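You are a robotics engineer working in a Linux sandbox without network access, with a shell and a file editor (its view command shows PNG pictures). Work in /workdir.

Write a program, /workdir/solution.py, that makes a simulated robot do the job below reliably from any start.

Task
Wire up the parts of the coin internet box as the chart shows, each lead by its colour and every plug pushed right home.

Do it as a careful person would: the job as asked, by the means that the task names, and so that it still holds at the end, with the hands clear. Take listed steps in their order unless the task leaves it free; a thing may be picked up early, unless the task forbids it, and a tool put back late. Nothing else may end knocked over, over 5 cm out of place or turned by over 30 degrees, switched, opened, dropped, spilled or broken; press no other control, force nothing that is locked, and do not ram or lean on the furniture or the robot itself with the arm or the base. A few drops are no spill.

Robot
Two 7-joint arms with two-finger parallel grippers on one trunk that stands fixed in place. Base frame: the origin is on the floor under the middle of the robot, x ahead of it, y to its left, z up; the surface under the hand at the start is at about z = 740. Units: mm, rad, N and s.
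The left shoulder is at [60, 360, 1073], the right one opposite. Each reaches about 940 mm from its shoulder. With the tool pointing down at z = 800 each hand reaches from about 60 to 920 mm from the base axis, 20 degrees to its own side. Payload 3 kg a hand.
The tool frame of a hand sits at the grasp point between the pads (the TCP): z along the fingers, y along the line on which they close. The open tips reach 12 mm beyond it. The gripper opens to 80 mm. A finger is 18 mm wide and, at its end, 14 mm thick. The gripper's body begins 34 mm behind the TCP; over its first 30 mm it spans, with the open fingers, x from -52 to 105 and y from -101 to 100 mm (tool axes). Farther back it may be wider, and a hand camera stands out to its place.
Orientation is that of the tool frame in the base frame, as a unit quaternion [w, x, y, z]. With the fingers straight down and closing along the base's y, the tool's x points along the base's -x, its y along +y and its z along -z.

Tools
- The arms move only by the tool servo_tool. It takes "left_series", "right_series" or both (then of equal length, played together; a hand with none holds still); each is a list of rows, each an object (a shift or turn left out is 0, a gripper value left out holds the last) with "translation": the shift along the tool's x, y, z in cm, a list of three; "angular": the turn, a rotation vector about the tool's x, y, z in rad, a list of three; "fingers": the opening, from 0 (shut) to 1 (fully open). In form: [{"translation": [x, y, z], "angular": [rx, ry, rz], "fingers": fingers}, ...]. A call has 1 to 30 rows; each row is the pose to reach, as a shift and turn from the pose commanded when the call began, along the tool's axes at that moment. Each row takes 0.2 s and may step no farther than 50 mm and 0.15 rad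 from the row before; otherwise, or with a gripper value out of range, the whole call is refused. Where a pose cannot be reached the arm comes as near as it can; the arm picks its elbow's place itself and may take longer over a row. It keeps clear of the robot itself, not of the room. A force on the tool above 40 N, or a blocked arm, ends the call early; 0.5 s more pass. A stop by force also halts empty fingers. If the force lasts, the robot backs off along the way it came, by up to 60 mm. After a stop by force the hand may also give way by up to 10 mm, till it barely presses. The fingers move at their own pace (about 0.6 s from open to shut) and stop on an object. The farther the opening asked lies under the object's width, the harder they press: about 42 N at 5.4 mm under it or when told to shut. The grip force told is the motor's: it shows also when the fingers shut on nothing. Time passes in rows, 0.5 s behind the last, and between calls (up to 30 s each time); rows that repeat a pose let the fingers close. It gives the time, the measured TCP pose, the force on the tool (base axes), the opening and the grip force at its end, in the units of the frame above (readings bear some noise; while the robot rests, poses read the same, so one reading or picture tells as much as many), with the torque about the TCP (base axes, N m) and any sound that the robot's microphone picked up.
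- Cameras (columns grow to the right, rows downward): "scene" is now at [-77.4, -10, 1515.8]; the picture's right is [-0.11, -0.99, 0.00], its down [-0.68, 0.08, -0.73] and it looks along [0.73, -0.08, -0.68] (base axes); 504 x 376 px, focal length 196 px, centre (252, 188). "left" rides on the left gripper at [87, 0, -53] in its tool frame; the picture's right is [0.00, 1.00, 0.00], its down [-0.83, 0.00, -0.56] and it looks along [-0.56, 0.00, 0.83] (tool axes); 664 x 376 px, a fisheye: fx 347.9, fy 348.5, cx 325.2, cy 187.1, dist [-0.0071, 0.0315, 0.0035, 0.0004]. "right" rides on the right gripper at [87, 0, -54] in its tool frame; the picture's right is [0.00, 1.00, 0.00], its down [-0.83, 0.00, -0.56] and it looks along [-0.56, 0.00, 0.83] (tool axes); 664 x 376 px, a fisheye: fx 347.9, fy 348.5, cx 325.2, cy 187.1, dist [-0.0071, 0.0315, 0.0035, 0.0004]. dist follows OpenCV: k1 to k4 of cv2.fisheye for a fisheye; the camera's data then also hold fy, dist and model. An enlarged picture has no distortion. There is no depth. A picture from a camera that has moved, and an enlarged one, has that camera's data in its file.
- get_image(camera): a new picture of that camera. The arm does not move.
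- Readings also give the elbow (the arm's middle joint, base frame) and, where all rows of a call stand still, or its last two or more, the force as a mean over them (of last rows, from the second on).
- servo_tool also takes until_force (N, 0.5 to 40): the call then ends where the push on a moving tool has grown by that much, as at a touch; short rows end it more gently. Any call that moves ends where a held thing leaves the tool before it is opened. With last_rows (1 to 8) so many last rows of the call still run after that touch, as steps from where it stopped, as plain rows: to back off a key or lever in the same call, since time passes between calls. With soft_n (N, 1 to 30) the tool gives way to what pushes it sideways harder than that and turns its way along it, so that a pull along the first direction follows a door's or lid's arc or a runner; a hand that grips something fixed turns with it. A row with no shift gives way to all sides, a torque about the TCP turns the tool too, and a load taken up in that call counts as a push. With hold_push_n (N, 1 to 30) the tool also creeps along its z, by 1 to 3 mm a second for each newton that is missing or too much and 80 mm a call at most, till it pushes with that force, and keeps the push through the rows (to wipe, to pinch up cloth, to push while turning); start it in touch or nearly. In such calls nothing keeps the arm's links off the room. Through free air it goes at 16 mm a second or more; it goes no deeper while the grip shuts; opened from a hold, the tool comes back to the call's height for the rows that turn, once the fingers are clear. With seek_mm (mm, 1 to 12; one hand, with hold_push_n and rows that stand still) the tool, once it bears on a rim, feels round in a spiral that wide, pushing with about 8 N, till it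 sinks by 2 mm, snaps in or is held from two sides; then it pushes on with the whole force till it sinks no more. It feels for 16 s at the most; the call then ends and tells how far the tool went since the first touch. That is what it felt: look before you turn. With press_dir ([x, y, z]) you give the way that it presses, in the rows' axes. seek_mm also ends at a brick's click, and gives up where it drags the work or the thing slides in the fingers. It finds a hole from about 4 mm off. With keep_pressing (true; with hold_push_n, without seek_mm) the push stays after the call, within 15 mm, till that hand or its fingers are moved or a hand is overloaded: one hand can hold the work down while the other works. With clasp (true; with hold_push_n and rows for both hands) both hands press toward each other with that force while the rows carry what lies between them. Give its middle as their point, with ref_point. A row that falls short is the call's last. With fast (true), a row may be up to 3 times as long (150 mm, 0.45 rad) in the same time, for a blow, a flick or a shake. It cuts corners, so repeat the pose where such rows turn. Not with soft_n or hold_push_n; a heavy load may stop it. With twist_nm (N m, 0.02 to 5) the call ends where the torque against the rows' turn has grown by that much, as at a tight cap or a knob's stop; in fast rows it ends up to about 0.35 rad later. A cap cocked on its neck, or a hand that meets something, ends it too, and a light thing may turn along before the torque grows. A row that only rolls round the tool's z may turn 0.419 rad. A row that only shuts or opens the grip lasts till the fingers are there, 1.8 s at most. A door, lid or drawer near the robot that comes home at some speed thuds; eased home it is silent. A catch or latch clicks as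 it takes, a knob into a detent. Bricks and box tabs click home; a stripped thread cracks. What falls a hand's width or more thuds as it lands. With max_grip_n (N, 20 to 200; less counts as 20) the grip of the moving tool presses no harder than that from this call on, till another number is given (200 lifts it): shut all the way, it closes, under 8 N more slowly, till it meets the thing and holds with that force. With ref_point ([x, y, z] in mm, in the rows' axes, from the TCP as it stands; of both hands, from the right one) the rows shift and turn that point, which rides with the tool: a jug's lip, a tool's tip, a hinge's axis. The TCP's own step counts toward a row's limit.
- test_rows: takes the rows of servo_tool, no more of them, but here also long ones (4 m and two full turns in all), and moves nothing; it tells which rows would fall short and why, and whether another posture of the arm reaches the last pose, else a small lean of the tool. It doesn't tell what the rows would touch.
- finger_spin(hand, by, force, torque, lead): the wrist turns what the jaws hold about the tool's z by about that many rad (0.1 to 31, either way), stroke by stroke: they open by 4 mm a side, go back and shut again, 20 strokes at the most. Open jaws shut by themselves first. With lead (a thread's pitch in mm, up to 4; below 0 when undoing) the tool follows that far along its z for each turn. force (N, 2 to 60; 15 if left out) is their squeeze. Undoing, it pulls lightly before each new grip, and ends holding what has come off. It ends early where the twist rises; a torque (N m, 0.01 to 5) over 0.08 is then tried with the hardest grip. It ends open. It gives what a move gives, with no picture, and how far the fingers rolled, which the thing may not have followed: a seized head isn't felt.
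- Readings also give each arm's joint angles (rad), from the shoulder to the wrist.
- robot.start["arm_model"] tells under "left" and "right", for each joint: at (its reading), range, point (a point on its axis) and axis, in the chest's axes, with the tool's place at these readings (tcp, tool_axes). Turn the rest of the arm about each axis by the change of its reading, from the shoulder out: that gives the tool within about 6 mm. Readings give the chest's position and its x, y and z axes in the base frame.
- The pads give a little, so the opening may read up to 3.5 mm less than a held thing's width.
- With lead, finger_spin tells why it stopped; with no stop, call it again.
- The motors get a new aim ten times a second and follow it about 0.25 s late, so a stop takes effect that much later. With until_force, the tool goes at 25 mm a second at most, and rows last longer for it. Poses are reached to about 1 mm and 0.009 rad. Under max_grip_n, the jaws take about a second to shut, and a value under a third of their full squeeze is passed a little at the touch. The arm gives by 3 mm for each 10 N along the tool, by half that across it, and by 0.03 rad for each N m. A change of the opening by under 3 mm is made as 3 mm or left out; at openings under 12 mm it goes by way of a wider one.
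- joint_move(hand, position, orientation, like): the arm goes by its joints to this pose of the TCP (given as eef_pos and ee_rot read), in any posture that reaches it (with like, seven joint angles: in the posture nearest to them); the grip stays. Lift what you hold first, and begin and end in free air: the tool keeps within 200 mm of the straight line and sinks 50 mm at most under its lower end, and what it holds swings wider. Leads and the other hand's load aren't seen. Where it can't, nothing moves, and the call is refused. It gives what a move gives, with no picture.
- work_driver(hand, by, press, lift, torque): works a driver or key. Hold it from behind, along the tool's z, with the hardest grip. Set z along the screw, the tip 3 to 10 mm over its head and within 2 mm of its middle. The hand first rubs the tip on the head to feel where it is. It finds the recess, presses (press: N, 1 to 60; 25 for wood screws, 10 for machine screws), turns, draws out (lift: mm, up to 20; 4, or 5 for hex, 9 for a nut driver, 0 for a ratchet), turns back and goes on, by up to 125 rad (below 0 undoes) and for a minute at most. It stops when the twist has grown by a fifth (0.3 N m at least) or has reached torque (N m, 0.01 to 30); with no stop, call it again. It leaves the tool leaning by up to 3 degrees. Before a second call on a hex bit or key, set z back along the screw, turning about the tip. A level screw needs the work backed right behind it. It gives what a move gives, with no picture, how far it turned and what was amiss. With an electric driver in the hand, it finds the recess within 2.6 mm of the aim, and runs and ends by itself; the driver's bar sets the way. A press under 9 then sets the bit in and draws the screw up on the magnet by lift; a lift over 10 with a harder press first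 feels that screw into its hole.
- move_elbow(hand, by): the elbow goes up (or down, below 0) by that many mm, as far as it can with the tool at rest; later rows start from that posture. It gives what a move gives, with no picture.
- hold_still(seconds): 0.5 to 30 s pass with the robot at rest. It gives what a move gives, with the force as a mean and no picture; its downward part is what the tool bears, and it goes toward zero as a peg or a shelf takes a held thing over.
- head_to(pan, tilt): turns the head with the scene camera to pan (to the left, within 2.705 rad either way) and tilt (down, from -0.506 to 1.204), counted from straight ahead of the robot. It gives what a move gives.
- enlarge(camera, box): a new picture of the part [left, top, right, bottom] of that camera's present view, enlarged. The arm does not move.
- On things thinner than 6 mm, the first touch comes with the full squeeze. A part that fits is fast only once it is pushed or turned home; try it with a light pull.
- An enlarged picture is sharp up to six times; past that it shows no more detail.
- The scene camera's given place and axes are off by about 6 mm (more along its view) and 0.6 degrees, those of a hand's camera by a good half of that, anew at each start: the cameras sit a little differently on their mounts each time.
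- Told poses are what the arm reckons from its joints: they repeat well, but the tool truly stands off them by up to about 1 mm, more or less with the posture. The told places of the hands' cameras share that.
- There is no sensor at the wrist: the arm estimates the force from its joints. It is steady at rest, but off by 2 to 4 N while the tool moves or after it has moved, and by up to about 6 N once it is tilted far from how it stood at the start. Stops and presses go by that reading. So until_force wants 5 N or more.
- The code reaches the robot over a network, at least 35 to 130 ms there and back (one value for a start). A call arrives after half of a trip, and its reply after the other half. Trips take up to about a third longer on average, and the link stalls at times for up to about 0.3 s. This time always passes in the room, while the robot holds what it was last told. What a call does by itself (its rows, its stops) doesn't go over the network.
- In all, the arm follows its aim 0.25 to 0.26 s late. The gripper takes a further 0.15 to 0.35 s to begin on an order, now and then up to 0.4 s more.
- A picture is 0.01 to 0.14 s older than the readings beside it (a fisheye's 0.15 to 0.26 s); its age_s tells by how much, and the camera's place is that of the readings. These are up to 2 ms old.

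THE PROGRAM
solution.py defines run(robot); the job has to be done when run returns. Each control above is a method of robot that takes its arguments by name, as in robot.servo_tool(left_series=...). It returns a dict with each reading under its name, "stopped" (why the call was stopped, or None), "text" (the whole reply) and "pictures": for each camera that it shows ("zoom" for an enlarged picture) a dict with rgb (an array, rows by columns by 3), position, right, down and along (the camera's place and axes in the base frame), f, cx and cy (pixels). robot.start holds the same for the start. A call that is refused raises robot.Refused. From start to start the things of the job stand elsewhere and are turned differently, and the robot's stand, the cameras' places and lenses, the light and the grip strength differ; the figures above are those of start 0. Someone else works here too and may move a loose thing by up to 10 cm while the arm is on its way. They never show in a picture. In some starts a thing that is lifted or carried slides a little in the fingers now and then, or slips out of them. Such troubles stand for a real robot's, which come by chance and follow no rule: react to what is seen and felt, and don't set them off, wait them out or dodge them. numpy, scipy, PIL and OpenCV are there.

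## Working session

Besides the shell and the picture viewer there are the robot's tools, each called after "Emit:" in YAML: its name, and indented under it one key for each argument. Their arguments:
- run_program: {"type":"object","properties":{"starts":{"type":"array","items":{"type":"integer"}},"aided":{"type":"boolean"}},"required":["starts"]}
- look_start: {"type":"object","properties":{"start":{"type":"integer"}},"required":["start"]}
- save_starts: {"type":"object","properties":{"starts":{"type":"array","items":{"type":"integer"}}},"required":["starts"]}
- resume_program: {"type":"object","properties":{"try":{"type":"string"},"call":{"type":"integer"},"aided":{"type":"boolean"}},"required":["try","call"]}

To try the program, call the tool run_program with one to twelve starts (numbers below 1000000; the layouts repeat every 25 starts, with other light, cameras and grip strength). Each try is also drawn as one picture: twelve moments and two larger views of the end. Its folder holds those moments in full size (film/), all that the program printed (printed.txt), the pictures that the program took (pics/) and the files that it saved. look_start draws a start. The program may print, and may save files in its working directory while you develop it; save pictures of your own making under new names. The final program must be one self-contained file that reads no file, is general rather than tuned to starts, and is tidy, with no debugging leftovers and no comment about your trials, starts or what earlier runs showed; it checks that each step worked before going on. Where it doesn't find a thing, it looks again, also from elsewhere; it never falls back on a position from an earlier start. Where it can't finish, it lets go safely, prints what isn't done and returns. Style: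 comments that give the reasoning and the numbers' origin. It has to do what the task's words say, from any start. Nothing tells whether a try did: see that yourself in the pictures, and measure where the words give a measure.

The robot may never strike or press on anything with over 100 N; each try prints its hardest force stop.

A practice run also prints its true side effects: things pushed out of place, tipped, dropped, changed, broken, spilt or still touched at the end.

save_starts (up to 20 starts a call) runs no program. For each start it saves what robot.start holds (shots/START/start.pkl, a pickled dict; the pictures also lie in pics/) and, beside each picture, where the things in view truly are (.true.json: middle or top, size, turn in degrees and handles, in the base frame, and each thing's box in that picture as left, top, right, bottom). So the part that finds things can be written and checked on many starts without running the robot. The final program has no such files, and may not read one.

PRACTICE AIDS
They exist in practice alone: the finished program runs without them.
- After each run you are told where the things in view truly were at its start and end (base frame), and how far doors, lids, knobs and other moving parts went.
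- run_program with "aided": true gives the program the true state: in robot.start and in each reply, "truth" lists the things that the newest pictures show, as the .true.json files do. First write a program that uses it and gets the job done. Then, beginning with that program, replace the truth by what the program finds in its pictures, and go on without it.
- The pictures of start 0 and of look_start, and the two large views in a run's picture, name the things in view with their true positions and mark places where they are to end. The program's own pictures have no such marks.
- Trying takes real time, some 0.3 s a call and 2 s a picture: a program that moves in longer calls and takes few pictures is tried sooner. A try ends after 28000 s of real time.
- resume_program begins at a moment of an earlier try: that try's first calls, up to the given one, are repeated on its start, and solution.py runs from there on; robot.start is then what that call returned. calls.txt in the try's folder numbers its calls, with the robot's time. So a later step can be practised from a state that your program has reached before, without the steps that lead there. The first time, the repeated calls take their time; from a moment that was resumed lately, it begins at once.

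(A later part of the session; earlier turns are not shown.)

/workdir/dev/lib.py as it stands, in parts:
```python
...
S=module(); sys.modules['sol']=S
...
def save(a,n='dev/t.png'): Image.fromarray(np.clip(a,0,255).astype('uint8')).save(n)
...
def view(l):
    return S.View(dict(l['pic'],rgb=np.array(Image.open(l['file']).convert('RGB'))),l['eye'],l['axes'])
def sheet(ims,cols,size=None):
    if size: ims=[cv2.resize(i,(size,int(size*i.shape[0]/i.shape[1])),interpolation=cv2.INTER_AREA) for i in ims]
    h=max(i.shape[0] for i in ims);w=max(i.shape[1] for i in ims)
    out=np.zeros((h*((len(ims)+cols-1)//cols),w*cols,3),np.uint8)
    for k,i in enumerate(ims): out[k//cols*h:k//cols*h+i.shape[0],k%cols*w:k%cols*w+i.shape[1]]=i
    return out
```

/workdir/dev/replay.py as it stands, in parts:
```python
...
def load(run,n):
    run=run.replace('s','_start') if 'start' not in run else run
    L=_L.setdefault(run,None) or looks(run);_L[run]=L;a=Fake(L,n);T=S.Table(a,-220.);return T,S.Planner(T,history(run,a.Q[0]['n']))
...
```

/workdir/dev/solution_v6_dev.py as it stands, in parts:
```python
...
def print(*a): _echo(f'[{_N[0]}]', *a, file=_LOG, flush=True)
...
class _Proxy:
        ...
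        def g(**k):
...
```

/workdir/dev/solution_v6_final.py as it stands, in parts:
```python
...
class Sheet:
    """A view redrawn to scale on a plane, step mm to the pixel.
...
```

View /workdir/runs/022_start221/film.png

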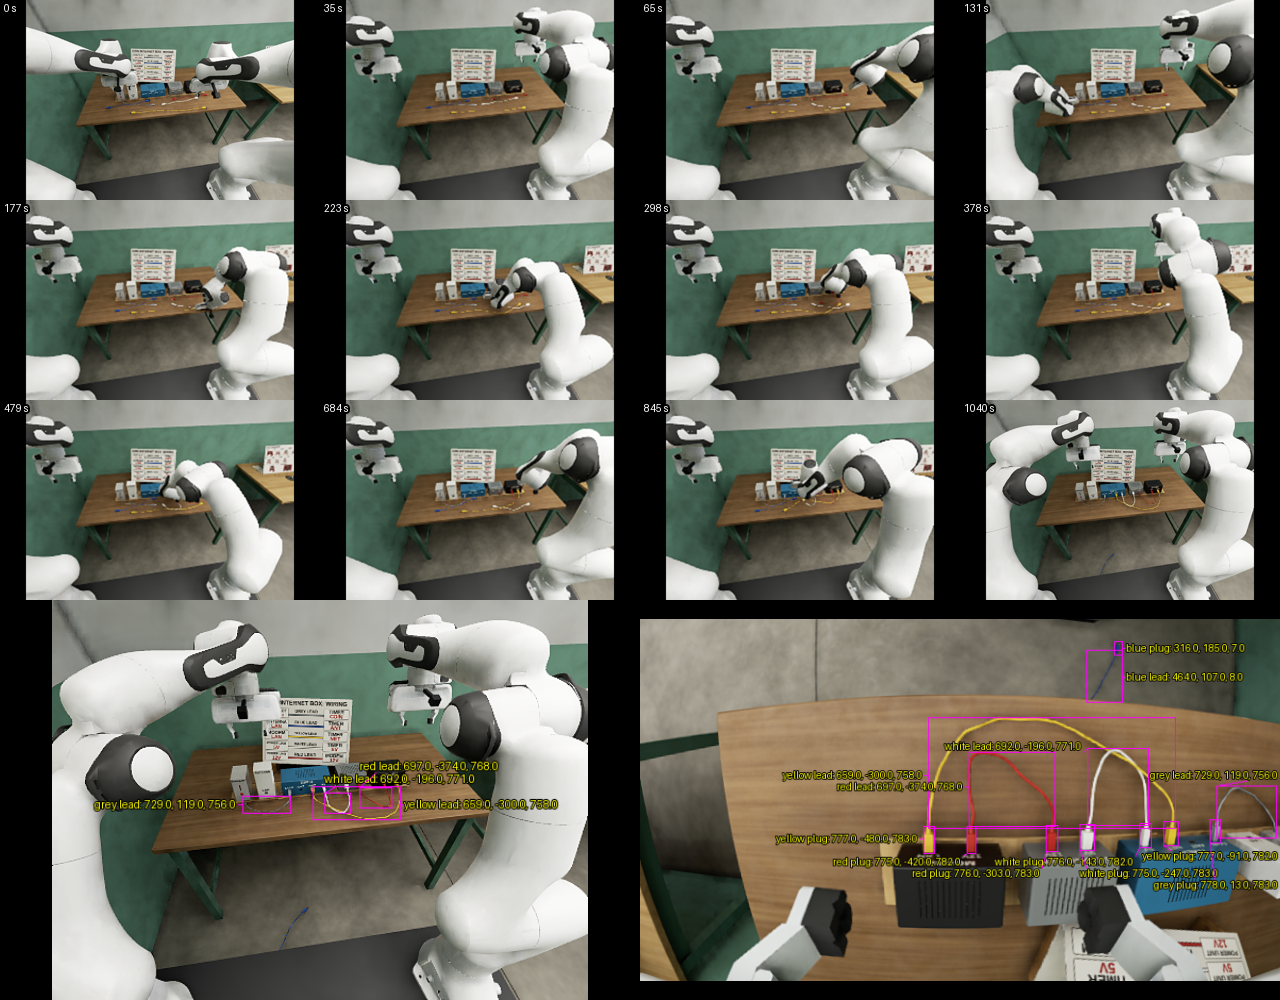

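```bash
cd /workdir; cat dev/mosaic.py; cat dev/lib.py; ls runs/022_start221/pics | head -8; cat runs/022_start221/pics/$(ls runs/022_start221/pics | grep json | sed -n 30p); head -5 runs/022_start221/calls.txt
```

```text
from lib import *
# mosaic.py RUN n1 n2 ... : the survey nearest before each call number, rectified
def mosaic(L,n):
    Q=[l for l in L if l['span']==185 and l['n']<=n and l['eye'][2]>430][-4:]
    out=None
    for l in Q:
        sh=S.Sheet(view(l),np.array([-105,-90,6.]),(0,-1,0),(-1,0,0),(1060,290),0.8)
        w=np.where(sh.seen,1/(1+np.abs(sh.points[...,1]-l['target'][1])),0)
        if out is None: out,W=sh.rgb.copy(),w
        else: out[w>W]=sh.rgb[w>W];W=np.maximum(W,w)
    out=np.clip(out*120/np.median(out[...,0]),0,255).astype('uint8');cv2.putText(out,f'{Q[0]["run"]} {Q[-1]["n"]}',(5,350),0,.7,(255,255,0),2);return out
if __name__=='__main__':
    ims=[]
    for a in sys.argv[1:]:
        if 'start' in a: L=looks(a)
        else: ims.append(mosaic(L,int(a)))
    save(sheet(ims,1 if len(ims)<4 else 2,None if len(ims)<4 else 900))
import sys,glob,types,pickle,time,numpy as np,cv2
from PIL import Image
def module():
    m=types.ModuleType('sol'); exec(compile(''.join(open(f).read() for f in sorted(glob.glob('/workdir/src/[1-8]_*.py'))),'/workdir/solution.py','exec'),m.__dict__); return m
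S=module(); sys.modules['sol']=S
def q2R(q): return S.Rotation.from_quat([*q[1:],q[0]]).as_matrix()
def save(a,n='dev/t.png'): Image.fromarray(np.clip(a,0,255).astype('uint8')).save(n)
import os,re
import json
def looks(run):
    L=pickle.load(open(f'runs/{run}/log.pkl','rb'))
    F=sorted(glob.glob(f'runs/{run}/pics/*_zoom.png'),key=lambda f:int(os.path.basename(f).split('_')[0]));k=0
    for l in L:
        k0=k
        while k<len(F):
            j=json.load(open(F[k][:-4]+'.json'));k+=1
            if abs(j['f']-l['pic']['f'])<0.2 and abs(j['cx']-l['pic']['cx'])<0.2 and abs(j['cy']-l['pic']['cy'])<0.2: l['file']=F[k-1];break
        else: k=k0
        l['run']=run
    return [l for l in L if 'file' in l]
def truth_plugs(l):
    out=[]
    for t in l['truth'] or []:
        if t['name'].endswith('plug'): out.append((t['name'].split()[0],np.array(t['centre'])-(790,round((l['origin'][1]+15)/50)*50-15,740),S.wrapped(t['yaw']+90),t['tilt'],t))
    return out
def view(l):
    return S.View(dict(l['pic'],rgb=np.array(Image.open(l['file']).convert('RGB'))),l['eye'],l['axes'])
def sheet(ims,cols,size=None):
    if size: ims=[cv2.resize(i,(size,int(size*i.shape[0]/i.shape[1])),interpolation=cv2.INTER_AREA) for i in ims]
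    h=max(i.shape[0] for i in ims);w=max(i.shape[1] for i in ims)
    out=np.zeros((h*((len(ims)+cols-1)//cols),w*cols,3),np.uint8)
    for k,i in enumerate(ims): out[k//cols*h:k//cols*h+i.shape[0],k%cols*w:k%cols*w+i.shape[1]]=i
    return out
000_left.json
000_left.png
000_right.json
000_right.png
000_scene.json
000_scene.png
002_zoom.json
002_zoom.png
{"position": [601.0, 110.8, 1219.6], "right": [0.0025, 1.0, -0.0029], "down": [0.9697, -0.0017, 0.2442], "along": [0.2442, -0.0034, -0.9697], "f": 698.4, "cx": 70.4, "cy": 439.2, "age_s": 0.25}1 2.2 s servo_tool
2 2.3 s enlarge
3 2.4 s enlarge
4 2.5 s enlarge
5 2.6 s enlarge
```

```bash
cd /workdir; cat src/5_ahead.py src/6_plan.py
```

```text
# -------------------------------------------------------------- looking ahead
# The order matters: a lead that is plugged in comes to lie over those that are still
# loose.  Cables are modelled as a few straight pieces on the table's plan.  Every
# place here may be an array of places, so that all spots for a plug are rated at once.

OPEN_X = -112.0  # from here outward the hand, 101 to each side, fits across any plug
KNEE_X = -125.0  # a plugged-in cable hangs straight out about this far before it bends aside
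MOVE_COST = 3.5  # of moving a plug without plugging it in


def near_boxes(places):
    """Whether a plug there has to be fetched before it can be gripped by its sides."""
    return (places[..., 0] > OPEN_X + 6) & (places[..., 1] > -540) & (places[..., 1] < 400)


def ends_of(colour):
    """The y of a lead's left and right end when it is plugged in."""
    return [GREY_OUTLET[1]] * (colour == "grey") + [socket.y for socket in SOCKETS if socket.colour == colour]


def loop_of(colour):
    (left, right), depth = ends_of(colour), LOOP_DEPTH[colour]
    bend = min((left - right) / 3, depth / 2)
    return np.array([(0, left), (bend - depth, left), (-depth, left - bend),
                     (-depth, right + bend), (bend - depth, right), (0, right)])


def in_loop(colour, places):
    """Whether places lie inside a short lead's loop, which hangs in the air and leaves no room for a hand."""
    left, right = ends_of(colour)
    inside = (places[..., 1] < left) & (places[..., 1] > right) & (places[..., 0] > -LOOP_DEPTH[colour])
    return inside & (colour != "yellow")


def tethered(place, post, length):
    """The place, drawn toward post till it is no farther from it than length."""
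    way = place - post
    return post + way * np.minimum(1, length / (np.linalg.norm(way, axis=-1, keepdims=True) + 1e-9))


def shoved(place, post, length, slack):
    """Where a lead's loose end comes to lie with that length of cable between it and post.

    A taut cable draws it along.  One that gets more slack than it had is stiff enough
    to shove it aside, by about 0.6 of the gain and by 80 at most.
    """
    way = place - post
    shove = np.clip(0.6 * (length - np.linalg.norm(way, axis=-1) - slack), 0, 80) * np.sign(way[..., 1])
    return tethered(place, post, length) + shove[..., None] * (0, 1)


def span_of(colour):
    """How far apart the middles of a lead's plugs can be."""
    return CABLE_LENGTH[colour] + 2 * (HALF_BODY + RELIEF)


def distance_to_line(place, corners):
    distances = []
    for a, b in zip(corners, corners[1:]):
        share = ((place - a) * (b - a)).sum(-1) / (((b - a) ** 2).sum(-1) + 1e-9)
        distances.append(np.linalg.norm(a + np.clip(share, 0, 1)[..., None] * (b - a) - place, axis=-1))
    return functools.reduce(np.minimum, distances)


def crosses(start, end, corners):
    """Whether the stretch from start to end crosses the line through the corners."""
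    def side(a, b, place):
        return (b - a)[..., 0] * (place - a)[..., 1] > (b - a)[..., 1] * (place - a)[..., 0]

    return sum((side(a, b, start) != side(a, b, end)) & (side(start, end, a) != side(start, end, b))
               for a, b in zip(corners, corners[1:])) > 0


class Outlook:
    """The trouble still to come, if the loose plugs go in in the best order.

    places tells where the plug for each open socket lies, and on_top holds the
    pairs of colours (upper, lower) of leads that lie across each other.
    """

    def __init__(self, places, on_top, edge):
        self.places, self.on_top, self.edge = places, on_top, edge
        self.leads = {colour: frozenset(socket for socket in places if socket.colour == colour)
                      for colour in CABLE_LENGTH}
        self.hindrance, self.upset, self.after = map(functools.cache, (self.hindrance, self.upset, self.after))

    def slack(self, colour):
        """Of a lead that has both ends loose."""
        one, twin = self.leads[colour]
        return span_of(colour) - np.linalg.norm(self.places[one] - self.places[twin], axis=-1)

    def line(self, colour, done, toward=None):
        """Corners of a lead's cable once its plugs in done are in.  It ends at the plug for toward."""
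        loose = sorted(self.leads[colour] - done, key=lambda socket: socket == toward)
        if len(loose) != 1:
            return [self.places[socket] for socket in loose] or loop_of(colour)
        y = sum(ends_of(colour)) - loose[0].y
        knee, place = np.array([KNEE_X, y]), self.places[loose[0]]
        if done:
            place = shoved(place, knee, span_of(colour) - (HOME_X - KNEE_X), self.slack(colour))
        return [np.array([0, y]), knee, place]

    def hindrance(self, socket, own_done, colour, done):
        """What the lead of that colour does to the plug for socket."""
        start, place = self.line(socket.colour, own_done, socket)[-2:]
        line, closed = self.line(colour, done), done == self.leads[colour]
        # The fingers that fetch a plug from by the boxes reach 50 to each side of it.
        covered = sum(near_boxes(place) * np.clip(3.3 - np.abs(place[..., 1] - end.y) / 20, 0, 1)
                      for end in SOCKETS if end.colour == colour and end not in self.leads[colour] - done)
        if colour == socket.colour:
            return 11.0 * covered
        on_top = (colour, socket.colour) in self.on_top
        cost = 2.5 * crosses(start, place, line) if on_top and not closed else 0.0  # it would be lifted too
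        if done or closed:
            laid = line if closed else [*line[:2], tethered(line[2], line[1], 110)]  # the rest stays as it lies
            covered = covered + np.clip(2 - distance_to_line(place, laid) / 20, 0, 1) + closed * in_loop(colour, place)
            if done or on_top:  # carried over a cable that its own runs under, it would wind round it
                cost = cost + 5.0 * (crosses(start, place, laid) & crosses(place, np.array([-20, socket.y]), laid))
        # Out in the open a covered plug can be drawn out by its cable; by the boxes, hardly.
        return cost + np.minimum(covered, 1) * np.where(near_boxes(place), 11.0, 6.0)

    def starting_with(self, socket, done=frozenset()):
        """The trouble to come if that plug, already within reach, is next."""
        own = self.leads[socket.colour]
        cost = sum(self.hindrance(socket, done & own, colour, done & lead) for colour, lead in self.leads.items())
        for twin in own - done - {socket}:
            cost = cost + self.upset(socket, twin)
        return cost + self.after(done | {socket})

    def upset(self, socket, twin):
        """What plugging in a lead's first end does to its twin."""
        _, knee, end = self.line(socket.colour, frozenset([socket]))
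        place = self.places[twin]
        moved, before, after = (np.linalg.norm(way, axis=-1) for way in (end - place, place - knee, end - knee))
        # Moved, it may end anywhere, and shoved along the table's edge it may fall.  A twist in
        # the cable can roll it over, which does no harm if it is the round one.
        falls = np.clip((after - before) / 40, 0, 1) * np.clip((self.edge + 48 - place[..., 0]) / 5, 0, 4)
        return moved / 120 + falls + 4.0 * (twin.kind == USB)

    def after(self, done=frozenset()):
        costs = [self.starting_with(socket, done) + MOVE_COST * near_boxes(place)
                 for socket, place in self.places.items() if socket not in done]
        return functools.reduce(np.minimum, costs) if costs else 0.0


# ------------------------------------------------------------------ planning

# pose and opening are those of the grip; goal is a socket, or the pose at which to let go, after the poses in way.
Step = namedtuple("Step", "cost action plug hand pose opening goal way", defaults=[()])

MARGIN = 1.3  # least gap to anything fixed; the calibrated hand is good to under 1 mm
CARRY = 62.0  # lift that takes a held plug over the seated ones, whose tops are at 50
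SHIFT = 26.0  # lift that takes it over lying plugs; no more, since its cable drags what lies on it

# Side grips as (pitch, TCP behind the body's front, cost).  The hand leans so that it clears the
# boxes' faces, but beyond 33 its camera meets the table.  Only the steep grip clears the antenna.
SIDE_GRIPS = ((25, 18.0, 0.0), (28, 21.0, 0.3), (31, 23.8, 0.6))
# Heights of the pads' lowest edge: deep for a firm hold, or just over a loose cable.
SIDE_HEIGHTS = ((2.8, 0.0), (4.8, 0.5))
# End-to-end pinches as (extra yaw, pitch, the pads' lowest edge short of the plug's axis, cost).
# The steeper ones reach nearer the boxes; the last turn the camera away over their tops.
PINCHES = ((0, 25, 3.5, 0.0), (0, 29, 3.5, 0.3), (0, 33, 3.5, 0.8), (0, 33, 5.0, 1.5), (0, 35, 6.0, 2.5),
           (180, -33, 4.0, 3.0), (180, -36, 5.5, 3.5))
PINCH_HEIGHT, PINCH_OPENING = 8.8, 64.0  # the pads pass over cables, and round a plug 52 long
# A plug held end to end rolls as the hand's pitch changes; past 41 degrees it falls on its face.
ROLLS, ROLL_ANGLE = ((0, 33, 3.5, 0.0), (180, -37, 3.5, 0.0)), 70.0

# Places where a plug may be put, all within the survey's pictures.
SPOT_X, SPOT_Y = np.arange(-216.0, -7, 8), np.arange(-636.0, 441, 12)
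SPOTS = np.array(list(itertools.product(SPOT_X, SPOT_Y)))


def nearest_spots(places):
    return (np.abs(places[:, :1] - SPOT_X).argmin(1) * len(SPOT_Y) + np.abs(places[:, 1:2] - SPOT_Y).argmin(1))


def way_down(pose):
    """Waypoints to just over a grip, coming from the robot's side to stay off the boxes."""
    return [shifted(pose, x=-35, z=85), shifted(pose, x=-6, z=32), shifted(pose, z=15)]


def way_across(pose, goal):
    """From a grip on the table to just over the pose at which to let go."""
    way = [shifted(pose, x=-3, z=12), shifted(pose, x=-12, z=SHIFT)]
    if pose[0] > -53:  # straight out first, since turning takes room
        way.append(np.r_[-65.0, way[-1][1:]])
    return [*way, shifted(goal, z=SHIFT), shifted(goal, z=9)]


def way_to_socket(pose, ready):
    """From a side grip on the table to the pose ready in front of a socket.

    The hand turns to face the boxes while it is still far enough out to do so.
    """
    over = np.r_[min(pose[0] - 6, OPEN_X - 8), pose[1], pose[2] + CARRY, pose[3:]]
    facing = np.r_[-95.0, ready[1], pose[2] + CARRY, ready[3:]]
    return [shifted(pose, z=15), shifted(pose, x=-6, z=32), over, facing, shifted(ready, x=-8, z=8), ready]


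def hold_of(plug, pose):
    """Where the middle of the plug is in the tool once the jaws have centred it."""
    return (plug.place - pose[:3]) @ tool_axes(pose) * (1, 0, 1)


def home_pose(step):
    return pose_with(hold_of(step.plug, step.pose), seated(step.goal).place, 0.0, step.pose[4])


def heading_of(way):
    return np.degrees(np.arctan2(way[1], way[0]))


def run_of(cable, index):
    """The direction of a traced cable at one of its points."""
    way = cable[index + 2] - cable[max(index - 2, 0)]
    return way / np.linalg.norm(way)


def buckling(push):
    """The cost of pushing a cable that far along itself.  It follows a pull, but a push bends it in some direction."""
    return (np.clip(push - 20, 0, None) / 48) ** 2


def chain_of(cable, index, unseen):
    """Links of a cable from its point at index back to its plug.  unseen: cable between the two that wasn't traced."""
    beyond = np.linspace(0, unseen + HALF_BODY + RELIEF, int(unseen / 24) + 2)[1:]
    return [*cable[index::-4], *(cable[0] + np.outer(beyond, -run_of(cable, 0)))]


def trailing(chain, goals):
    """Where the far end of a chain ends up when its first link is drawn straight to each goal."""
    links = [np.tile(point, (len(goals), 1)) for point in chain]
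    for share in np.linspace(0, 1, 13)[1:]:
        links[0] = chain[0] + share * (goals - chain[0])
        for n in range(1, len(chain)):
            links[n] = tethered(links[n], links[n - 1], np.linalg.norm(chain[n] - chain[n - 1]))
    return links[-1]


def cheapest(steps, is_possible):
    return next(filter(is_possible, sorted(steps, key=lambda step: step.cost)), None)


class Planner:
    """Chooses the next step for one look at the table.

    Costs are in no unit: 1 is a slight drawback, and 10 a likely failure.
    """

    def __init__(self, table, history):
        self.table, self.arms, self.history = table, table.arms, history
        places = {socket: np.array([table.edge, socket.y]) for socket in table.open}  # for plugs not seen
        places.update({self.socket_for(plug): plug.place[:2].copy() for plug in table.plugs})
        on_top = {(colour, plug.colour) for plug in table.plugs for colour in table.lying_on(plug)}
        self.outlook = Outlook(places, on_top, table.edge)
        self.prospects = functools.cache(self.prospects)
        self.missing = list(self.missing_plugs())
        self.hanging = [plug for plug in self.missing if plug.place[0] < table.edge + 35]

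    def socket_for(self, plug):
        """A lead's left plug goes to its left socket, so that the cable doesn't cross itself."""
        def alike(things):
            return [thing for thing in things if (thing.colour, thing.kind) == (plug.colour, plug.kind)]

        sockets, twins = alike(self.table.open), [twin for twin in alike(self.table.plugs) if twin is not plug]
        if twins:
            return sockets[0] if plug.place[1] > twins[0].place[1] else sockets[-1]
        return min(sockets, key=lambda socket: abs(socket.y - plug.place[1]))

    def prospects(self, socket):
        """How the trouble to come would grow if the plug for that socket were moved to each of SPOTS."""
        now, colour = self.outlook, socket.colour
        places = {**now.places, socket: SPOTS}
        for twin in now.leads[colour] - {socket}:
            places[twin] = shoved(places[twin], SPOTS, span_of(colour), now.slack(colour))
        on_top = now.on_top | {(colour, other) for other in CABLE_LENGTH}
        return Outlook(places, on_top, now.edge).after() - now.after()

    def past(self, plug, action):
        """The earlier steps of that kind that left the plug where it is."""
        return [step for step in self.history if step.action == action and step.plug.colour == plug.colour
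                and np.linalg.norm(step.plug.place - plug.place) < 14]

    def fits(self, pose, opening, but=None):
        """Whether the hand can come down to that pose."""
        plugs = [plug for plug in (*self.table.plugs, *self.table.half_in.values()) if plug is not but]
        way = [pose, shifted(pose, z=5), shifted(pose, z=10), *way_down(pose), np.mean(way_down(pose)[:2], 0)]
        return all(self.arms.clearance(at, opening, plugs) >= MARGIN for at in way)

    def priced(self, step):
        """Adds the cost of cables in the way, and of earlier tries, the more so the more alike they were."""
        tries = sum(2.0 + 2.0 * (past.hand == step.hand) * ((np.abs(past.pose - step.pose).max() < (20, 2.5)).sum())
                    for past in self.past(step.plug, step.action))
        cables = self.table.clutter(step.pose, step.opening) + self.table.overhang(step.pose, step.opening)
< truncated lines 295-351 >
...arest_spots(spots)])
        return np.where(np.linalg.norm(spots - plug.place[:2], axis=1) < 25, np.inf, costs)

    def tether(self, colour, places, height, length):
        """Infinite where that much cable won't reach, with 25 to spare, from the lead's fixed end to a place."""
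        anchor = self.table.anchor(colour)
        if anchor is None:
            return 0.0
        stretch = np.hypot(np.linalg.norm(places - anchor[:2], axis=1), anchor[2] - height)
        return np.where(stretch > length - 25, np.inf, 0)

    def carry_costs(self, plug, start, goals, length):
        """What it does to the rest if a point of that plug's cable is carried from start to each goal.

        length is the cable from that point on to the lead's other end.
        """
        table, anchor = self.table, self.table.anchor(plug.colour)
        costs = np.linalg.norm(goals - start, axis=1) / 150 + self.tether(plug.colour, goals, 0, length)
        end = start if anchor is None else np.array([KNEE_X, anchor[1]])
        for twin in table.plugs:
            if twin.colour == plug.colour and twin is not plug:
                place, reach = twin.place[:2], length + HALF_BODY + RELIEF
                end = shoved(place, goals, reach, reach - np.linalg.norm(place - start))
                costs += np.clip(np.linalg.norm(end - place, axis=1) / 40, 0, 1) * self.mess(twin, end)
        for other in table.plugs:  # the cable should not be laid over them
            if other.colour != plug.colour:
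                costs += np.clip(4 - distance_to_line(other.place[:2], [goals, tethered(end, goals, 250)]) / 7, 0, 2.5)
        return costs

    def can_carry(self, step):
        return self.fits(step.goal, step.opening, step.plug) and all(
            self.arms.clearance(at, step.opening) >= MARGIN for at in np.linspace(*step.way[-3:-1], 6))

    def first_with_goal(self, grips, with_goal):
        """The best of the few cheapest grips that fit and have somewhere to go, or None."""
        grips = sorted(map(self.priced, grips), key=lambda step: step.cost)
        grips = itertools.islice((step for step in grips if self.fits(step.pose, step.opening)), 8)
        return cheapest(itertools.islice(filter(None, map(with_goal, grips)), 3), bool)

    def pinches(self, action, plug, hands, sides, kinds, height):
        """Ways to take a plug end to end: the hand then lies along the boxes."""
        for hand, side, askew, (flip, pitch, short, cost) in itertools.product(
                hands, sides, (0, 7, -7, 14, -14), kinds):
            lean = plug.heading + side
            edge = (*(plug.place - short * turn(lean)[:, 0])[:2], height)
            pose = pose_with(PAD_EDGE * (np.sign(pitch), 1, 1), edge, wrist_yaw(hand, lean + askew + flip), pitch)
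            cost += (askew / 10) ** 2 + self.arms.strain(hand, pose) + (wrapped(pose[3]) / 130) ** 2
            if np.isfinite(cost) and self.arms.clearance(pose, PINCH_OPENING) >= MARGIN:
                yield Step(cost, action, plug, hand, pose, PINCH_OPENING, None)

    def with_resting_place(self, step):
        """A pinch with the best pose to put its plug down at, or None.

        That is a good spot from which a side grip works.  The plug is turned somewhat
        toward the boxes, because its cable turns it back when it is let go.
        """
        table, plug, socket = self.table, step.plug, self.socket_for(step.plug)
        place, heading = plug.place[:2], np.sign(plug.heading) * max(min(abs(plug.heading), 68), abs(plug.heading) - 55)
        back, backs = (places - (HALF_BODY + RELIEF) * turn(facing)[:2, 0]
                       for places, facing in ((place, plug.heading), (SPOTS, heading)))
        costs = (self.spot_costs(plug, SPOTS) + self.carry_costs(plug, back, backs, CABLE_LENGTH[plug.colour])
                 + buckling((place - SPOTS) @ turn(plug.heading)[:2, 0])
                 + table.hurdles(place, SPOTS) + table.winds(plug, place, SPOTS))
        costs[near_boxes(SPOTS) | (SPOTS[:, 0] < table.edge + 40)] = np.inf
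        middle, height, pitch = plug.place, plug.place[2], step.pose[4]
        if step.action == "roll":  # it is let go just over the table, since the pads then lie beside it
            middle, height = np.r_[place, plug.kind.width / 2], plug.kind.width / 2 + 3.5
            pitch -= np.sign(pitch) * ROLL_ANGLE
        hold = (middle - step.pose[:3]) @ tool_axes(step.pose)
        for best in np.argsort(costs)[:200]:
            goal = pose_with(hold, (*SPOTS[best], height), step.pose[3] + heading - plug.heading, pitch)
            whole = step._replace(cost=step.cost + costs[best] + self.arms.strain(step.hand, goal),
                                  goal=goal, way=way_across(step.pose, goal))
            if np.isfinite(whole.cost) and self.can_carry(whole):
                settled = Plug(plug.colour, plug.kind, (*SPOTS[best], plug.place[2]), heading + np.sign(heading) * 15)
                if any(self.arms.clearance(grip.pose, grip.opening) >= MARGIN
                       for grip in self.side_grips(settled, socket, HANDS)):
                    return whole
        return None

    def fetch(self, plug, hands=HANDS):
        """The best way to carry it to a better place, or None."""
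        return self.first_with_goal(self.pinches("fetch", plug, hands, (90, -90), PINCHES, PINCH_HEIGHT),
                                    self.with_resting_place)

    def roll(self, plug, hands=HANDS):
        """The best way to roll it off its side, or None.  If its cable has rolled it back, the other way."""
        rolls = sum(step.action == "roll" and step.plug.colour == plug.colour for step in self.history)
        height = plug.kind.width / 2 + 2.9  # the pads just miss the cone
        return self.first_with_goal(self.pinches("roll", plug, hands, [90 * (-1) ** rolls], ROLLS, height),
                                    self.with_resting_place)

    def cable_from(self, plug):
        """Its cable as traced, and how much of it is unseen before that.  A plug that wasn't found has no match."""
        if plug.match:
            return self.table.cable_of(plug), 0.0
        cable = self.table.cable_to_missing(plug.colour)[::-1]
        return cable, max(CABLE_LENGTH[plug.colour] - len(cable) * STRIDE, 10)

    def cable_grips(self, action, plug, cable, hands):
        """Ways to take a cable that lies on the table, fingers upright; goal tells at which of its points."""
        # The nearer to its plug, the surer the result, above all if the plug is to be lifted.
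        indices, far = (range(3, 50, 2), 60) if action == "tug" else ((0, 1, 2, *range(3, 30, 2)), 15)
        for index, hand, flip, askew in itertools.product(indices, hands, (0, 180), (0, 25, -25)):
            if index < len(cable) - 2 and self.table.gaps[tint(plug.colour)][cells(cable[index])] < 1:
                yaw = wrist_yaw(hand, heading_of(run_of(cable, index)) + 180 + flip + askew)
                pose = np.r_[cable[index], PAD_EDGE[2] + MARGIN + 0.1, yaw, 0.0]
                cost = index * STRIDE / far + (askew / 25) ** 2 + self.arms.strain(hand, pose)
                if np.isfinite(cost) and pose[0] > self.table.edge:
                    yield Step(cost, action, plug, hand, pose, 24.0, index)
                    if not askew:
                        yield Step(cost + 0.8, action, plug, hand, pose, 14.0, index)

    def with_tug_goal(self, step, cable, unseen):
        """A cable grip with the best pose to draw it to, or None."""
        plug, index, start = step.plug, step.goal, step.pose[:2]
        chain, run = chain_of(cable, index, unseen), run_of(cable, index)
        goals = SPOTS[::2][(np.linalg.norm(SPOTS[::2] - start, axis=1) < 260) & (np.abs(SPOTS[::2, 1] + 80) < 480)]
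        ways = goals - start
        # What trails is less sure than what is carried, so the goal has to be good for a tenth more or less.
        costs = (np.mean([self.spot_costs(plug, trailing(chain, start + share * ways)) for share in (0.9, 1.1)], 0)
                 + self.carry_costs(plug, start, goals, CABLE_LENGTH[plug.colour] - index * STRIDE - unseen)
                 + buckling(0.7 * ways @ run) + np.clip(-ways @ run, 0, None) / 15  # and the plug isn't pushed
                 + self.table.hurdles(start, goals))
        costs[goals[:, 0] < self.table.edge + 40] = np.inf
        for best in np.argsort(costs)[:150]:
            swing = np.clip(wrapped(heading_of(ways[best]) - heading_of(run)), -50, 50)
            goal = np.r_[goals[best], step.pose[2] + 3, step.pose[3] + swing, 0.0]
            whole = step._replace(cost=step.cost + costs[best] + self.arms.strain(step.hand, goal),
                                  goal=goal, way=way_across(step.pose, goal))
            if np.isfinite(whole.cost) and self.can_carry(whole):
                return whole
        return None

    def tug(self, plug, hands=HANDS):
        """The best way to draw it into the open by its cable, or None."""
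        cable, unseen = self.cable_from(plug)
        return self.first_with_goal(self.cable_grips("tug", plug, cable, hands),
                                    lambda step: self.with_tug_goal(step, cable, unseen))

    def with_haul_goal(self, step, cable, unseen):
        """A cable grip with the best way to haul up the plug that hangs from it, or None.

        Merely drawn, the plug would slide along the edge.  So it is lifted till it
        dangles, and then trails behind the hand as that comes down along the table.
        """
        plug, index, start = step.plug, step.goal, step.pose[:2]
        run, length = run_of(cable, index), CABLE_LENGTH[plug.colour] - index * STRIDE - unseen
        lift, side = min(index * STRIDE + unseen + HALF_BODY + RELIEF, 230), np.copysign(1, run[1])
        spots = SPOTS[~near_boxes(SPOTS) & (SPOTS[:, 0] > self.table.edge + 70)]
        spots = spots[np.abs(spots[:, 1] - start[1]) < 260]
        tops, goals = spots + (0, 0.3 * side * lift), spots + (0, side * lift)
        costs = (self.spot_costs(plug, spots) + self.carry_costs(plug, start, goals, length)
                 + self.tether(plug.colour, tops, lift, length) + buckling(0.7 * (goals - start) @ run))
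        yaw = step.pose[3] + wrapped(90 * side - heading_of(run))
        for best in np.argsort(costs)[:150]:
            top, goal = (np.r_[place[best], step.pose[2] + z, yaw, 0.0] for place, z in ((tops, lift + 10), (goals, 3)))
            whole = step._replace(cost=step.cost + costs[best] + self.arms.strain(step.hand, goal), goal=goal,
                                  way=[shifted(step.pose, z=12), shifted(step.pose, z=45), top, shifted(goal, z=9)])
            if np.isfinite(whole.cost) and self.can_carry(whole):
                return whole
        return None

    def haul(self, plug, hands=HANDS):
        """The best way to bring it back from over the table's edge, or None."""
        cable, unseen = self.cable_from(plug)
        return self.first_with_goal(self.cable_grips("haul", plug, cable, hands),
                                    lambda step: self.with_haul_goal(step, cable, unseen))

    def missing_plugs(self):
        """A stand-in, where its cable was last seen, for each plug that should lie loose and wasn't found."""
        found = {self.socket_for(plug) for plug in self.table.plugs}
        for colour, socket in {socket.colour: socket for socket in self.table.open if socket not in found}.items():
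            cable = self.table.cable_to_missing(colour)
            if len(cable) > 2:
                yield Plug(colour, socket.kind, (*cable[-1], 6.0), 0.0)

    # The choice.

    def choose(self):
        """The best step of all, or None."""
        table, outlook = self.table, self.outlook
        options = [(-20, self.press(socket)) for socket in table.half_in]
        # A plug that hangs over the edge comes first.  One that is hidden may yet be uncovered.
        options += [(-30, self.haul(plug)) if plug in self.hanging else (8, self.tug(plug)) for plug in self.missing]
        # A plug under another lead had better wait, and one at the brink had better not.
        delay = {plug: 8 * plug.covered - max(table.edge + 22 - plug.place[0], 0) / 2 for plug in table.plugs}
        stuck = set()
        for plug in table.plugs:
            socket, step = self.socket_for(plug), None if self.past(plug, "on its side") else self.plug_in(plug)
            trouble = outlook.starting_with(socket) - outlook.after()
            trouble += table.winds(plug, plug.place[:2], (-95, socket.y), (-30, socket.y))
            options.append((trouble + delay[plug], step))
            if step is None or step.cost > 5:
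                stuck.add(plug)

        def best():
            return min(((rank + step.cost, step) for rank, step in options if step),
                       key=lambda pair: pair[0], default=(np.inf, None))

        for plug in table.plugs:
            # A move that has to be made anyway is no loss; by the boxes, the outlook already counts it.
            # Every move of a lead makes the next one dearer, so that they come to an end.  And a lead
            # that is let go while its other end hangs may slide off the table.
            moves = sum(step.plug.colour == plug.colour and step.action != "plug in" for step in self.history)
            rank = (MOVE_COST * (plug not in stuck or near_boxes(plug.place)) + moves / 2
                    + 20 * any(twin.colour == plug.colour for twin in self.hanging))
            if rank + self.prospects(self.socket_for(plug)).min() + min(delay[plug], 0) < best()[0] - 1:
                carry = self.roll if self.past(plug, "on its side") else self.fetch
                step = carry(plug)
                if step and (plug in stuck or step.cost + delay[plug] < -1):  # unless it has to be, only for a gain
                    options.append((rank + delay[plug], step))
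                if plug in stuck:
                    options.append((rank + (6 if carry == self.roll else 1.5), self.tug(plug)))
        return best()[1]

    def revise(self, step):
        """The same kind of step by the same hand, planned again on what a closer look showed."""
        if step.action == "press":
            return step
        again = getattr(self, step.action.replace(" ", "_"))(step.plug, [step.hand])
        if again is None and step.action in BY_CABLE:
            # A cable in the air shows elsewhere from near by, which breaks its trace.
            place = self.table.nearest_on_cable(step.plug.colour, step.pose[:2])
            if place is not None and self.fits(np.r_[place, step.pose[2:]], step.opening):
                return step._replace(pose=np.r_[place, step.pose[2:]])
        if again is None or (again.cost > step.cost + 6 and not self.past(step.plug, step.action)):
            raise Setback(f"from near by, the {step.plug.colour} lead can't be gripped as planned")
        return again
```

```bash
cd /workdir; sed -n 143,210p src/6_plan.py
cat > dev/mos2.py <<'E'
# mos2.py RUN Y0 [i j ...]: mosaics of the surveys of a final-build run, from the told camera data
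from lib import *
def pics(run,y0):
    out=[]
    for f in sorted(glob.glob(f'runs/{run}/pics/*_zoom.json'),key=lambda f:int(os.path.basename(f).split('_')[0])):
        j=json.load(open(f)); out.append(dict(n=int(os.path.basename(f).split('_')[0]),file=f[:-5]+'.png',pic={k:j[k] for k in('f','cx','cy')},eye=np.array(j['position'])-(790,y0,740),axes=np.array([j['right'],j['down'],j['along']]),run=run))
    return out
def surveys(P):
    G=[];cur=[]
    for p in P:
        if abs(p['eye'][2]-480)<12 and abs(p['eye'][0]+190)<14: cur.append(p)
        else: cur=[]
        if len(cur)==4: G.append(cur);cur=[]
    return G
def mosaic(Q,tag=''):
    out=None
    for l,y in zip(Q,(310,37,-237,-510)):
        sh=S.Sheet(view(l),np.array([-115,-90,6.]),(0,-1,0),(-1,0,0),(1060,290),0.8)
        w=np.where(sh.seen,1/(1+np.abs(sh.points[...,1]-y)),0)
        if out is None: out,W=sh.rgb.copy(),w
        else: out[w>W]=sh.rgb[w>W];W=np.maximum(W,w)
    out=np.clip(out*120/np.median(out[...,0]),0,255).astype('uint8');cv2.putText(out,f'{tag} pic {Q[-1]["n"]}',(5,350),0,.9,(255,255,0),2);return out
if __name__=='__main__':
    P=pics(sys.argv[1],float(sys.argv[2]));G=surveys(P);print(len(G),[g[-1]['n'] for g in G])
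    idx=[int(a) for a in sys.argv[3:]]
    if idx: save(sheet([mosaic(G[i],str(i)) for i in idx],1 if len(idx)<4 else 2,None if len(idx)<4 else 900))
E
python3 dev/mos2.py 022_start221 -65 0 1 2 3 4 5 6 7 8 9 10 11
```

```text
        return all(self.arms.clearance(at, opening, plugs) >= MARGIN for at in way)

    def priced(self, step):
        """Adds the cost of cables in the way, and of earlier tries, the more so the more alike they were."""
        tries = sum(2.0 + 2.0 * (past.hand == step.hand) * ((np.abs(past.pose - step.pose).max() < (20, 2.5)).sum())
                    for past in self.past(step.plug, step.action))
        cables = self.table.clutter(step.pose, step.opening) + self.table.overhang(step.pose, step.opening)
        return step._replace(cost=step.cost + tries + cables + self.table.caught(step))

    # Steps that end in a socket.

    def side_grips(self, plug, socket, hands):
        """Ways to take a plug by its sides, camera behind it, that also work at its socket."""
        for hand, askew, (pitch, back, lean_cost), (height, height_cost) in itertools.product(
                hands, (0, 12, -12, 24, -24), SIDE_GRIPS, SIDE_HEIGHTS):
            # The jaws square up a plug that lies askew, about the middle of the pads' touch.
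            yaw = wrist_yaw(hand, plug.heading + askew)
            touch = plug.place + turn(plug.heading)[:, 0] * (HALF_BODY - back + 3)
            pose = pose_with(PAD_EDGE, (0, 0, height), yaw, pitch)
            pose[:2] = (touch - 3 * turn(yaw)[:, 0])[:2]
            step = Step(lean_cost + height_cost + (askew / 17) ** 2, "plug in", plug, hand, pose, None, socket)
            strain = self.arms.strain(hand, pose) + self.arms.strain(hand, home_pose(step))
            if np.isfinite(strain) and self.arms.clearance(home_pose(step), plug.kind.width + 8) >= MARGIN:
                for room, room_cost in ((16, 0.0), (8, 0.6)):
                    opening = plug.kind.width + room + 30 * abs(np.sin(np.radians(askew)))
                    yield step._replace(cost=step.cost + room_cost + strain, opening=opening)

    def plug_in(self, plug, hands=HANDS):
        """The best way to plug it in straight from where it lies, or None."""
        steps = map(self.priced, self.side_grips(plug, self.socket_for(plug), hands))
        return cheapest(steps, lambda step: self.fits(step.pose, step.opening))

    def press(self, socket):
        """The best way to take hold of a plug that stands in its socket, or None."""
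        plug, steps = self.table.half_in[socket], []
        if socket in self.arms.seated and self.past(plug, "press"):  # once is enough for a latched one
            return None
        for hand, (pitch, back, cost) in itertools.product(HANDS, SIDE_GRIPS):
            pose = pose_with(PAD_EDGE, (0, socket.y, SOCKET_Z - 3.2), 0.0, pitch)
            pose[0] = plug.place[0] + HALF_BODY - back
            cost += self.arms.strain(hand, pose) + 3 * len(self.past(plug, "press"))
            step = Step(cost, "press", plug, hand, pose, plug.kind.width + 12, socket)
            if np.isfinite(cost) and self.arms.clearance(home_pose(step), step.opening) >= MARGIN:
                steps.append(step)
        return cheapest(steps, lambda step: self.fits(step.pose, step.opening))

    # Steps that end on the table.

    def mess(self, plug, spots):
        """How bad each spot is to lie on: it should be bare, away from other plugs and well on the table."""
        table, brink = self.table, self.table.edge - spots[:, 0]
        around = np.array(list(itertools.product((-14, 0, 14), (-24, -8, 8, 24))))
        others = np.min([gaps for name, gaps in table.gaps.items() if name != tint(plug.colour)], 0)
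        costs = (np.clip(8 - others[cells(spots[:, None] + around)], 0, 8).mean(1) / 2
                 + np.clip(brink + 70, 0, None) / 18 + np.clip(brink + 35, 0, None) / 5)
        for other in table.plugs:
            if other is not plug:
                costs += np.clip(65 - np.linalg.norm(spots - other.place[:2], axis=1), 0, None) / 16
        return costs

    def spot_costs(self, plug, spots):
        """How bad each spot is as a new place for that plug, which should also ease what is to come."""
        costs = (self.mess(plug, spots) + np.clip(spots[:, 0] - OPEN_X + 8, 0, 30) / 30
                 + self.prospects(self.socket_for(plug))[nearest_spots(spots)])
        return np.where(np.linalg.norm(spots - plug.place[:2], axis=1) < 25, np.inf, costs)

    def tether(self, colour, places, height, length):
        """Infinite where that much cable won't reach, with 25 to spare, from the lead's fixed end to a place."""
21 [24, 47, 67, 89, 111, 132, 160, 189, 264, 283, 310, 337, 356, 382, 410, 428, 447, 473, 492, 504, 514]
```

View /workdir/dev/t.png

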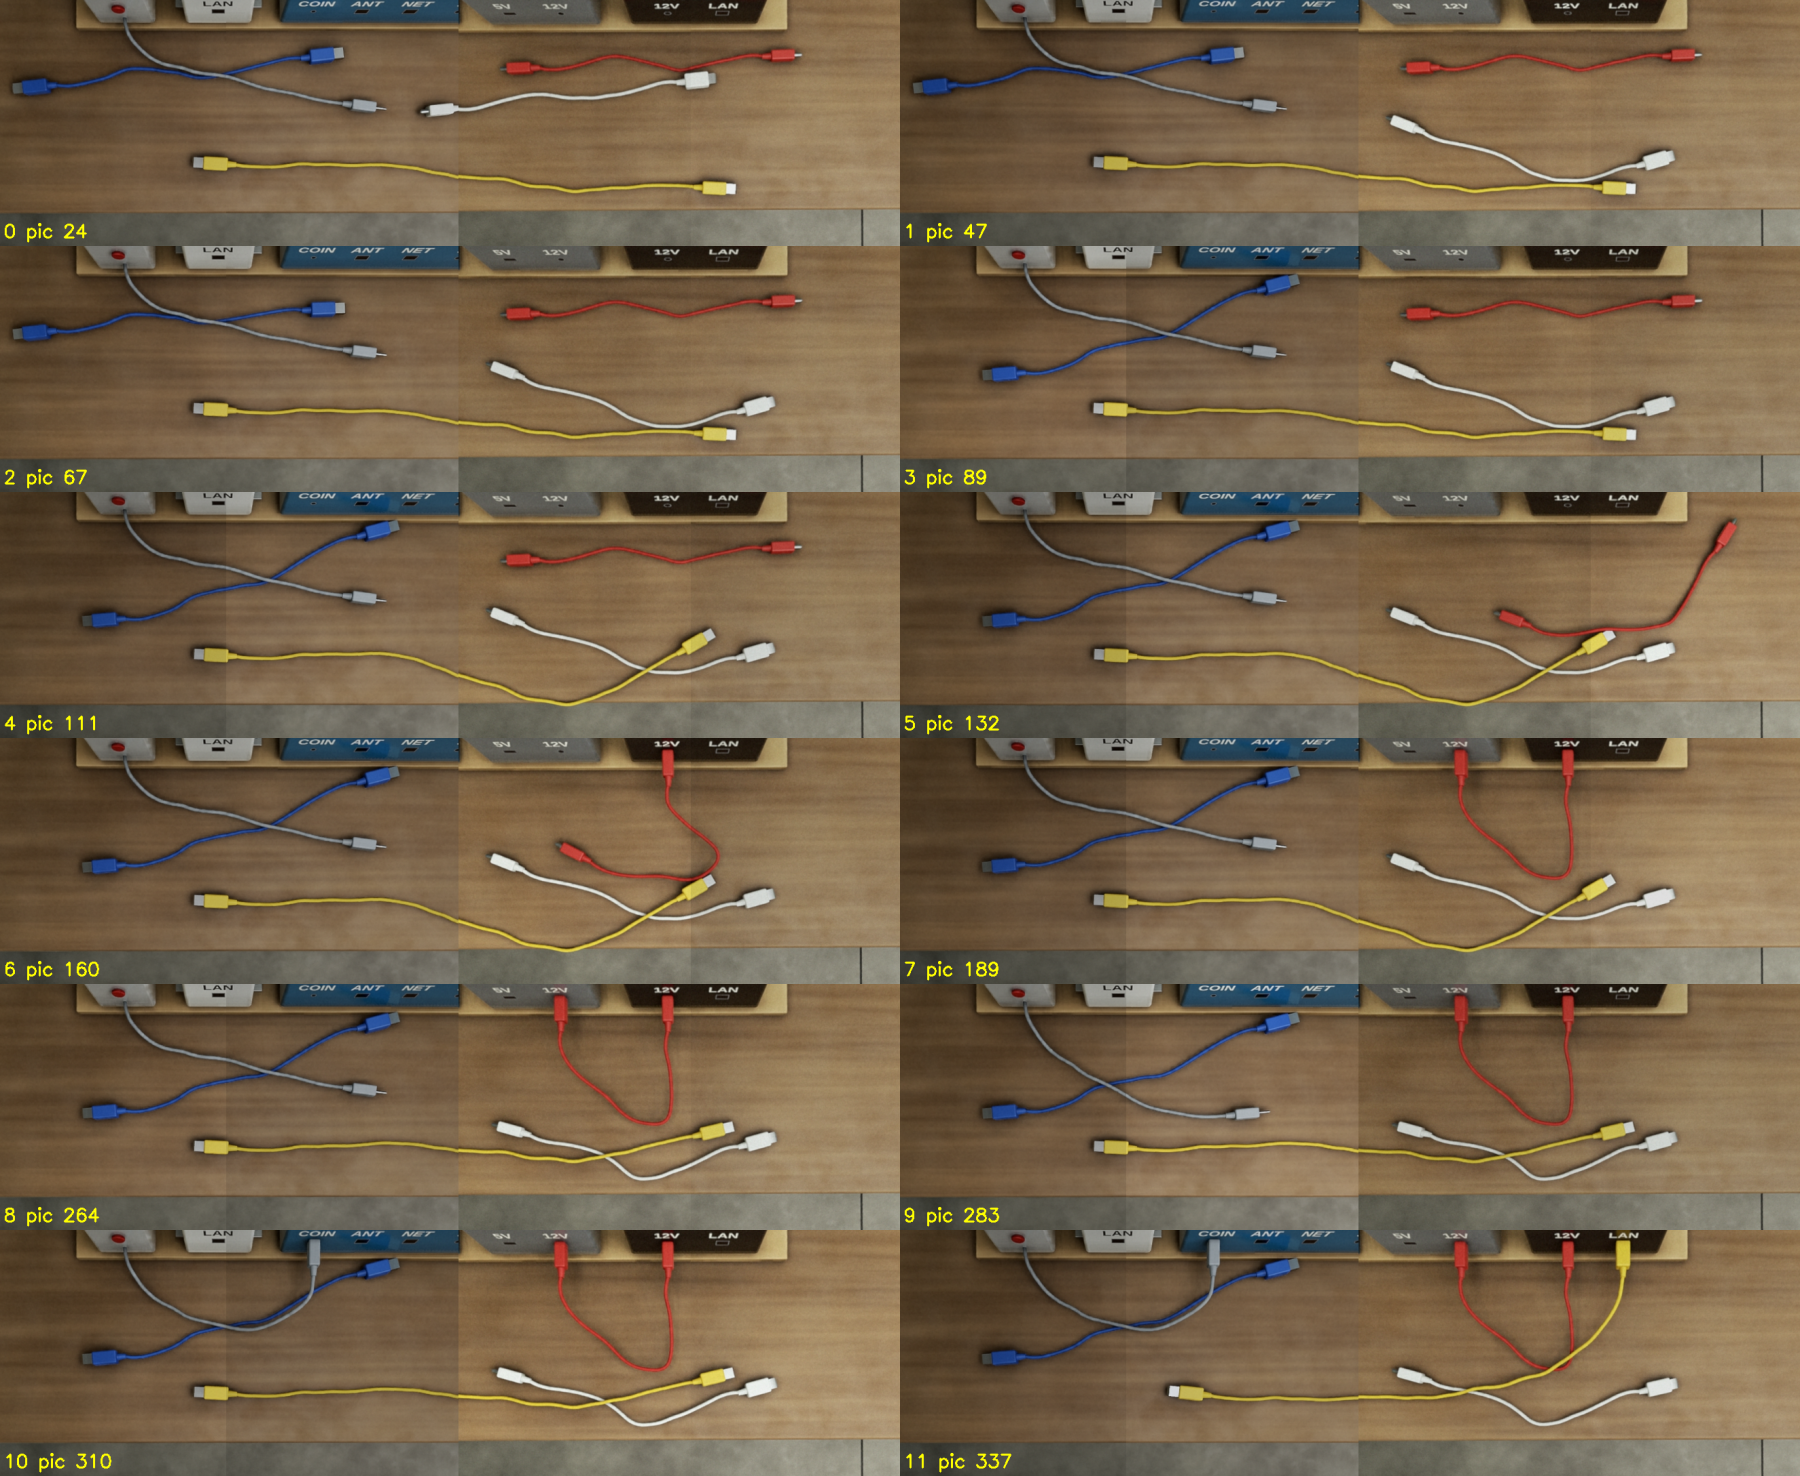

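```bash
cd /workdir; python3 dev/mos2.py 022_start221 -65 12 13 14 15 16 17 18 19
```

```text
21 [24, 47, 67, 89, 111, 132, 160, 189, 264, 283, 310, 337, 356, 382, 410, 428, 447, 473, 492, 504, 514]
```

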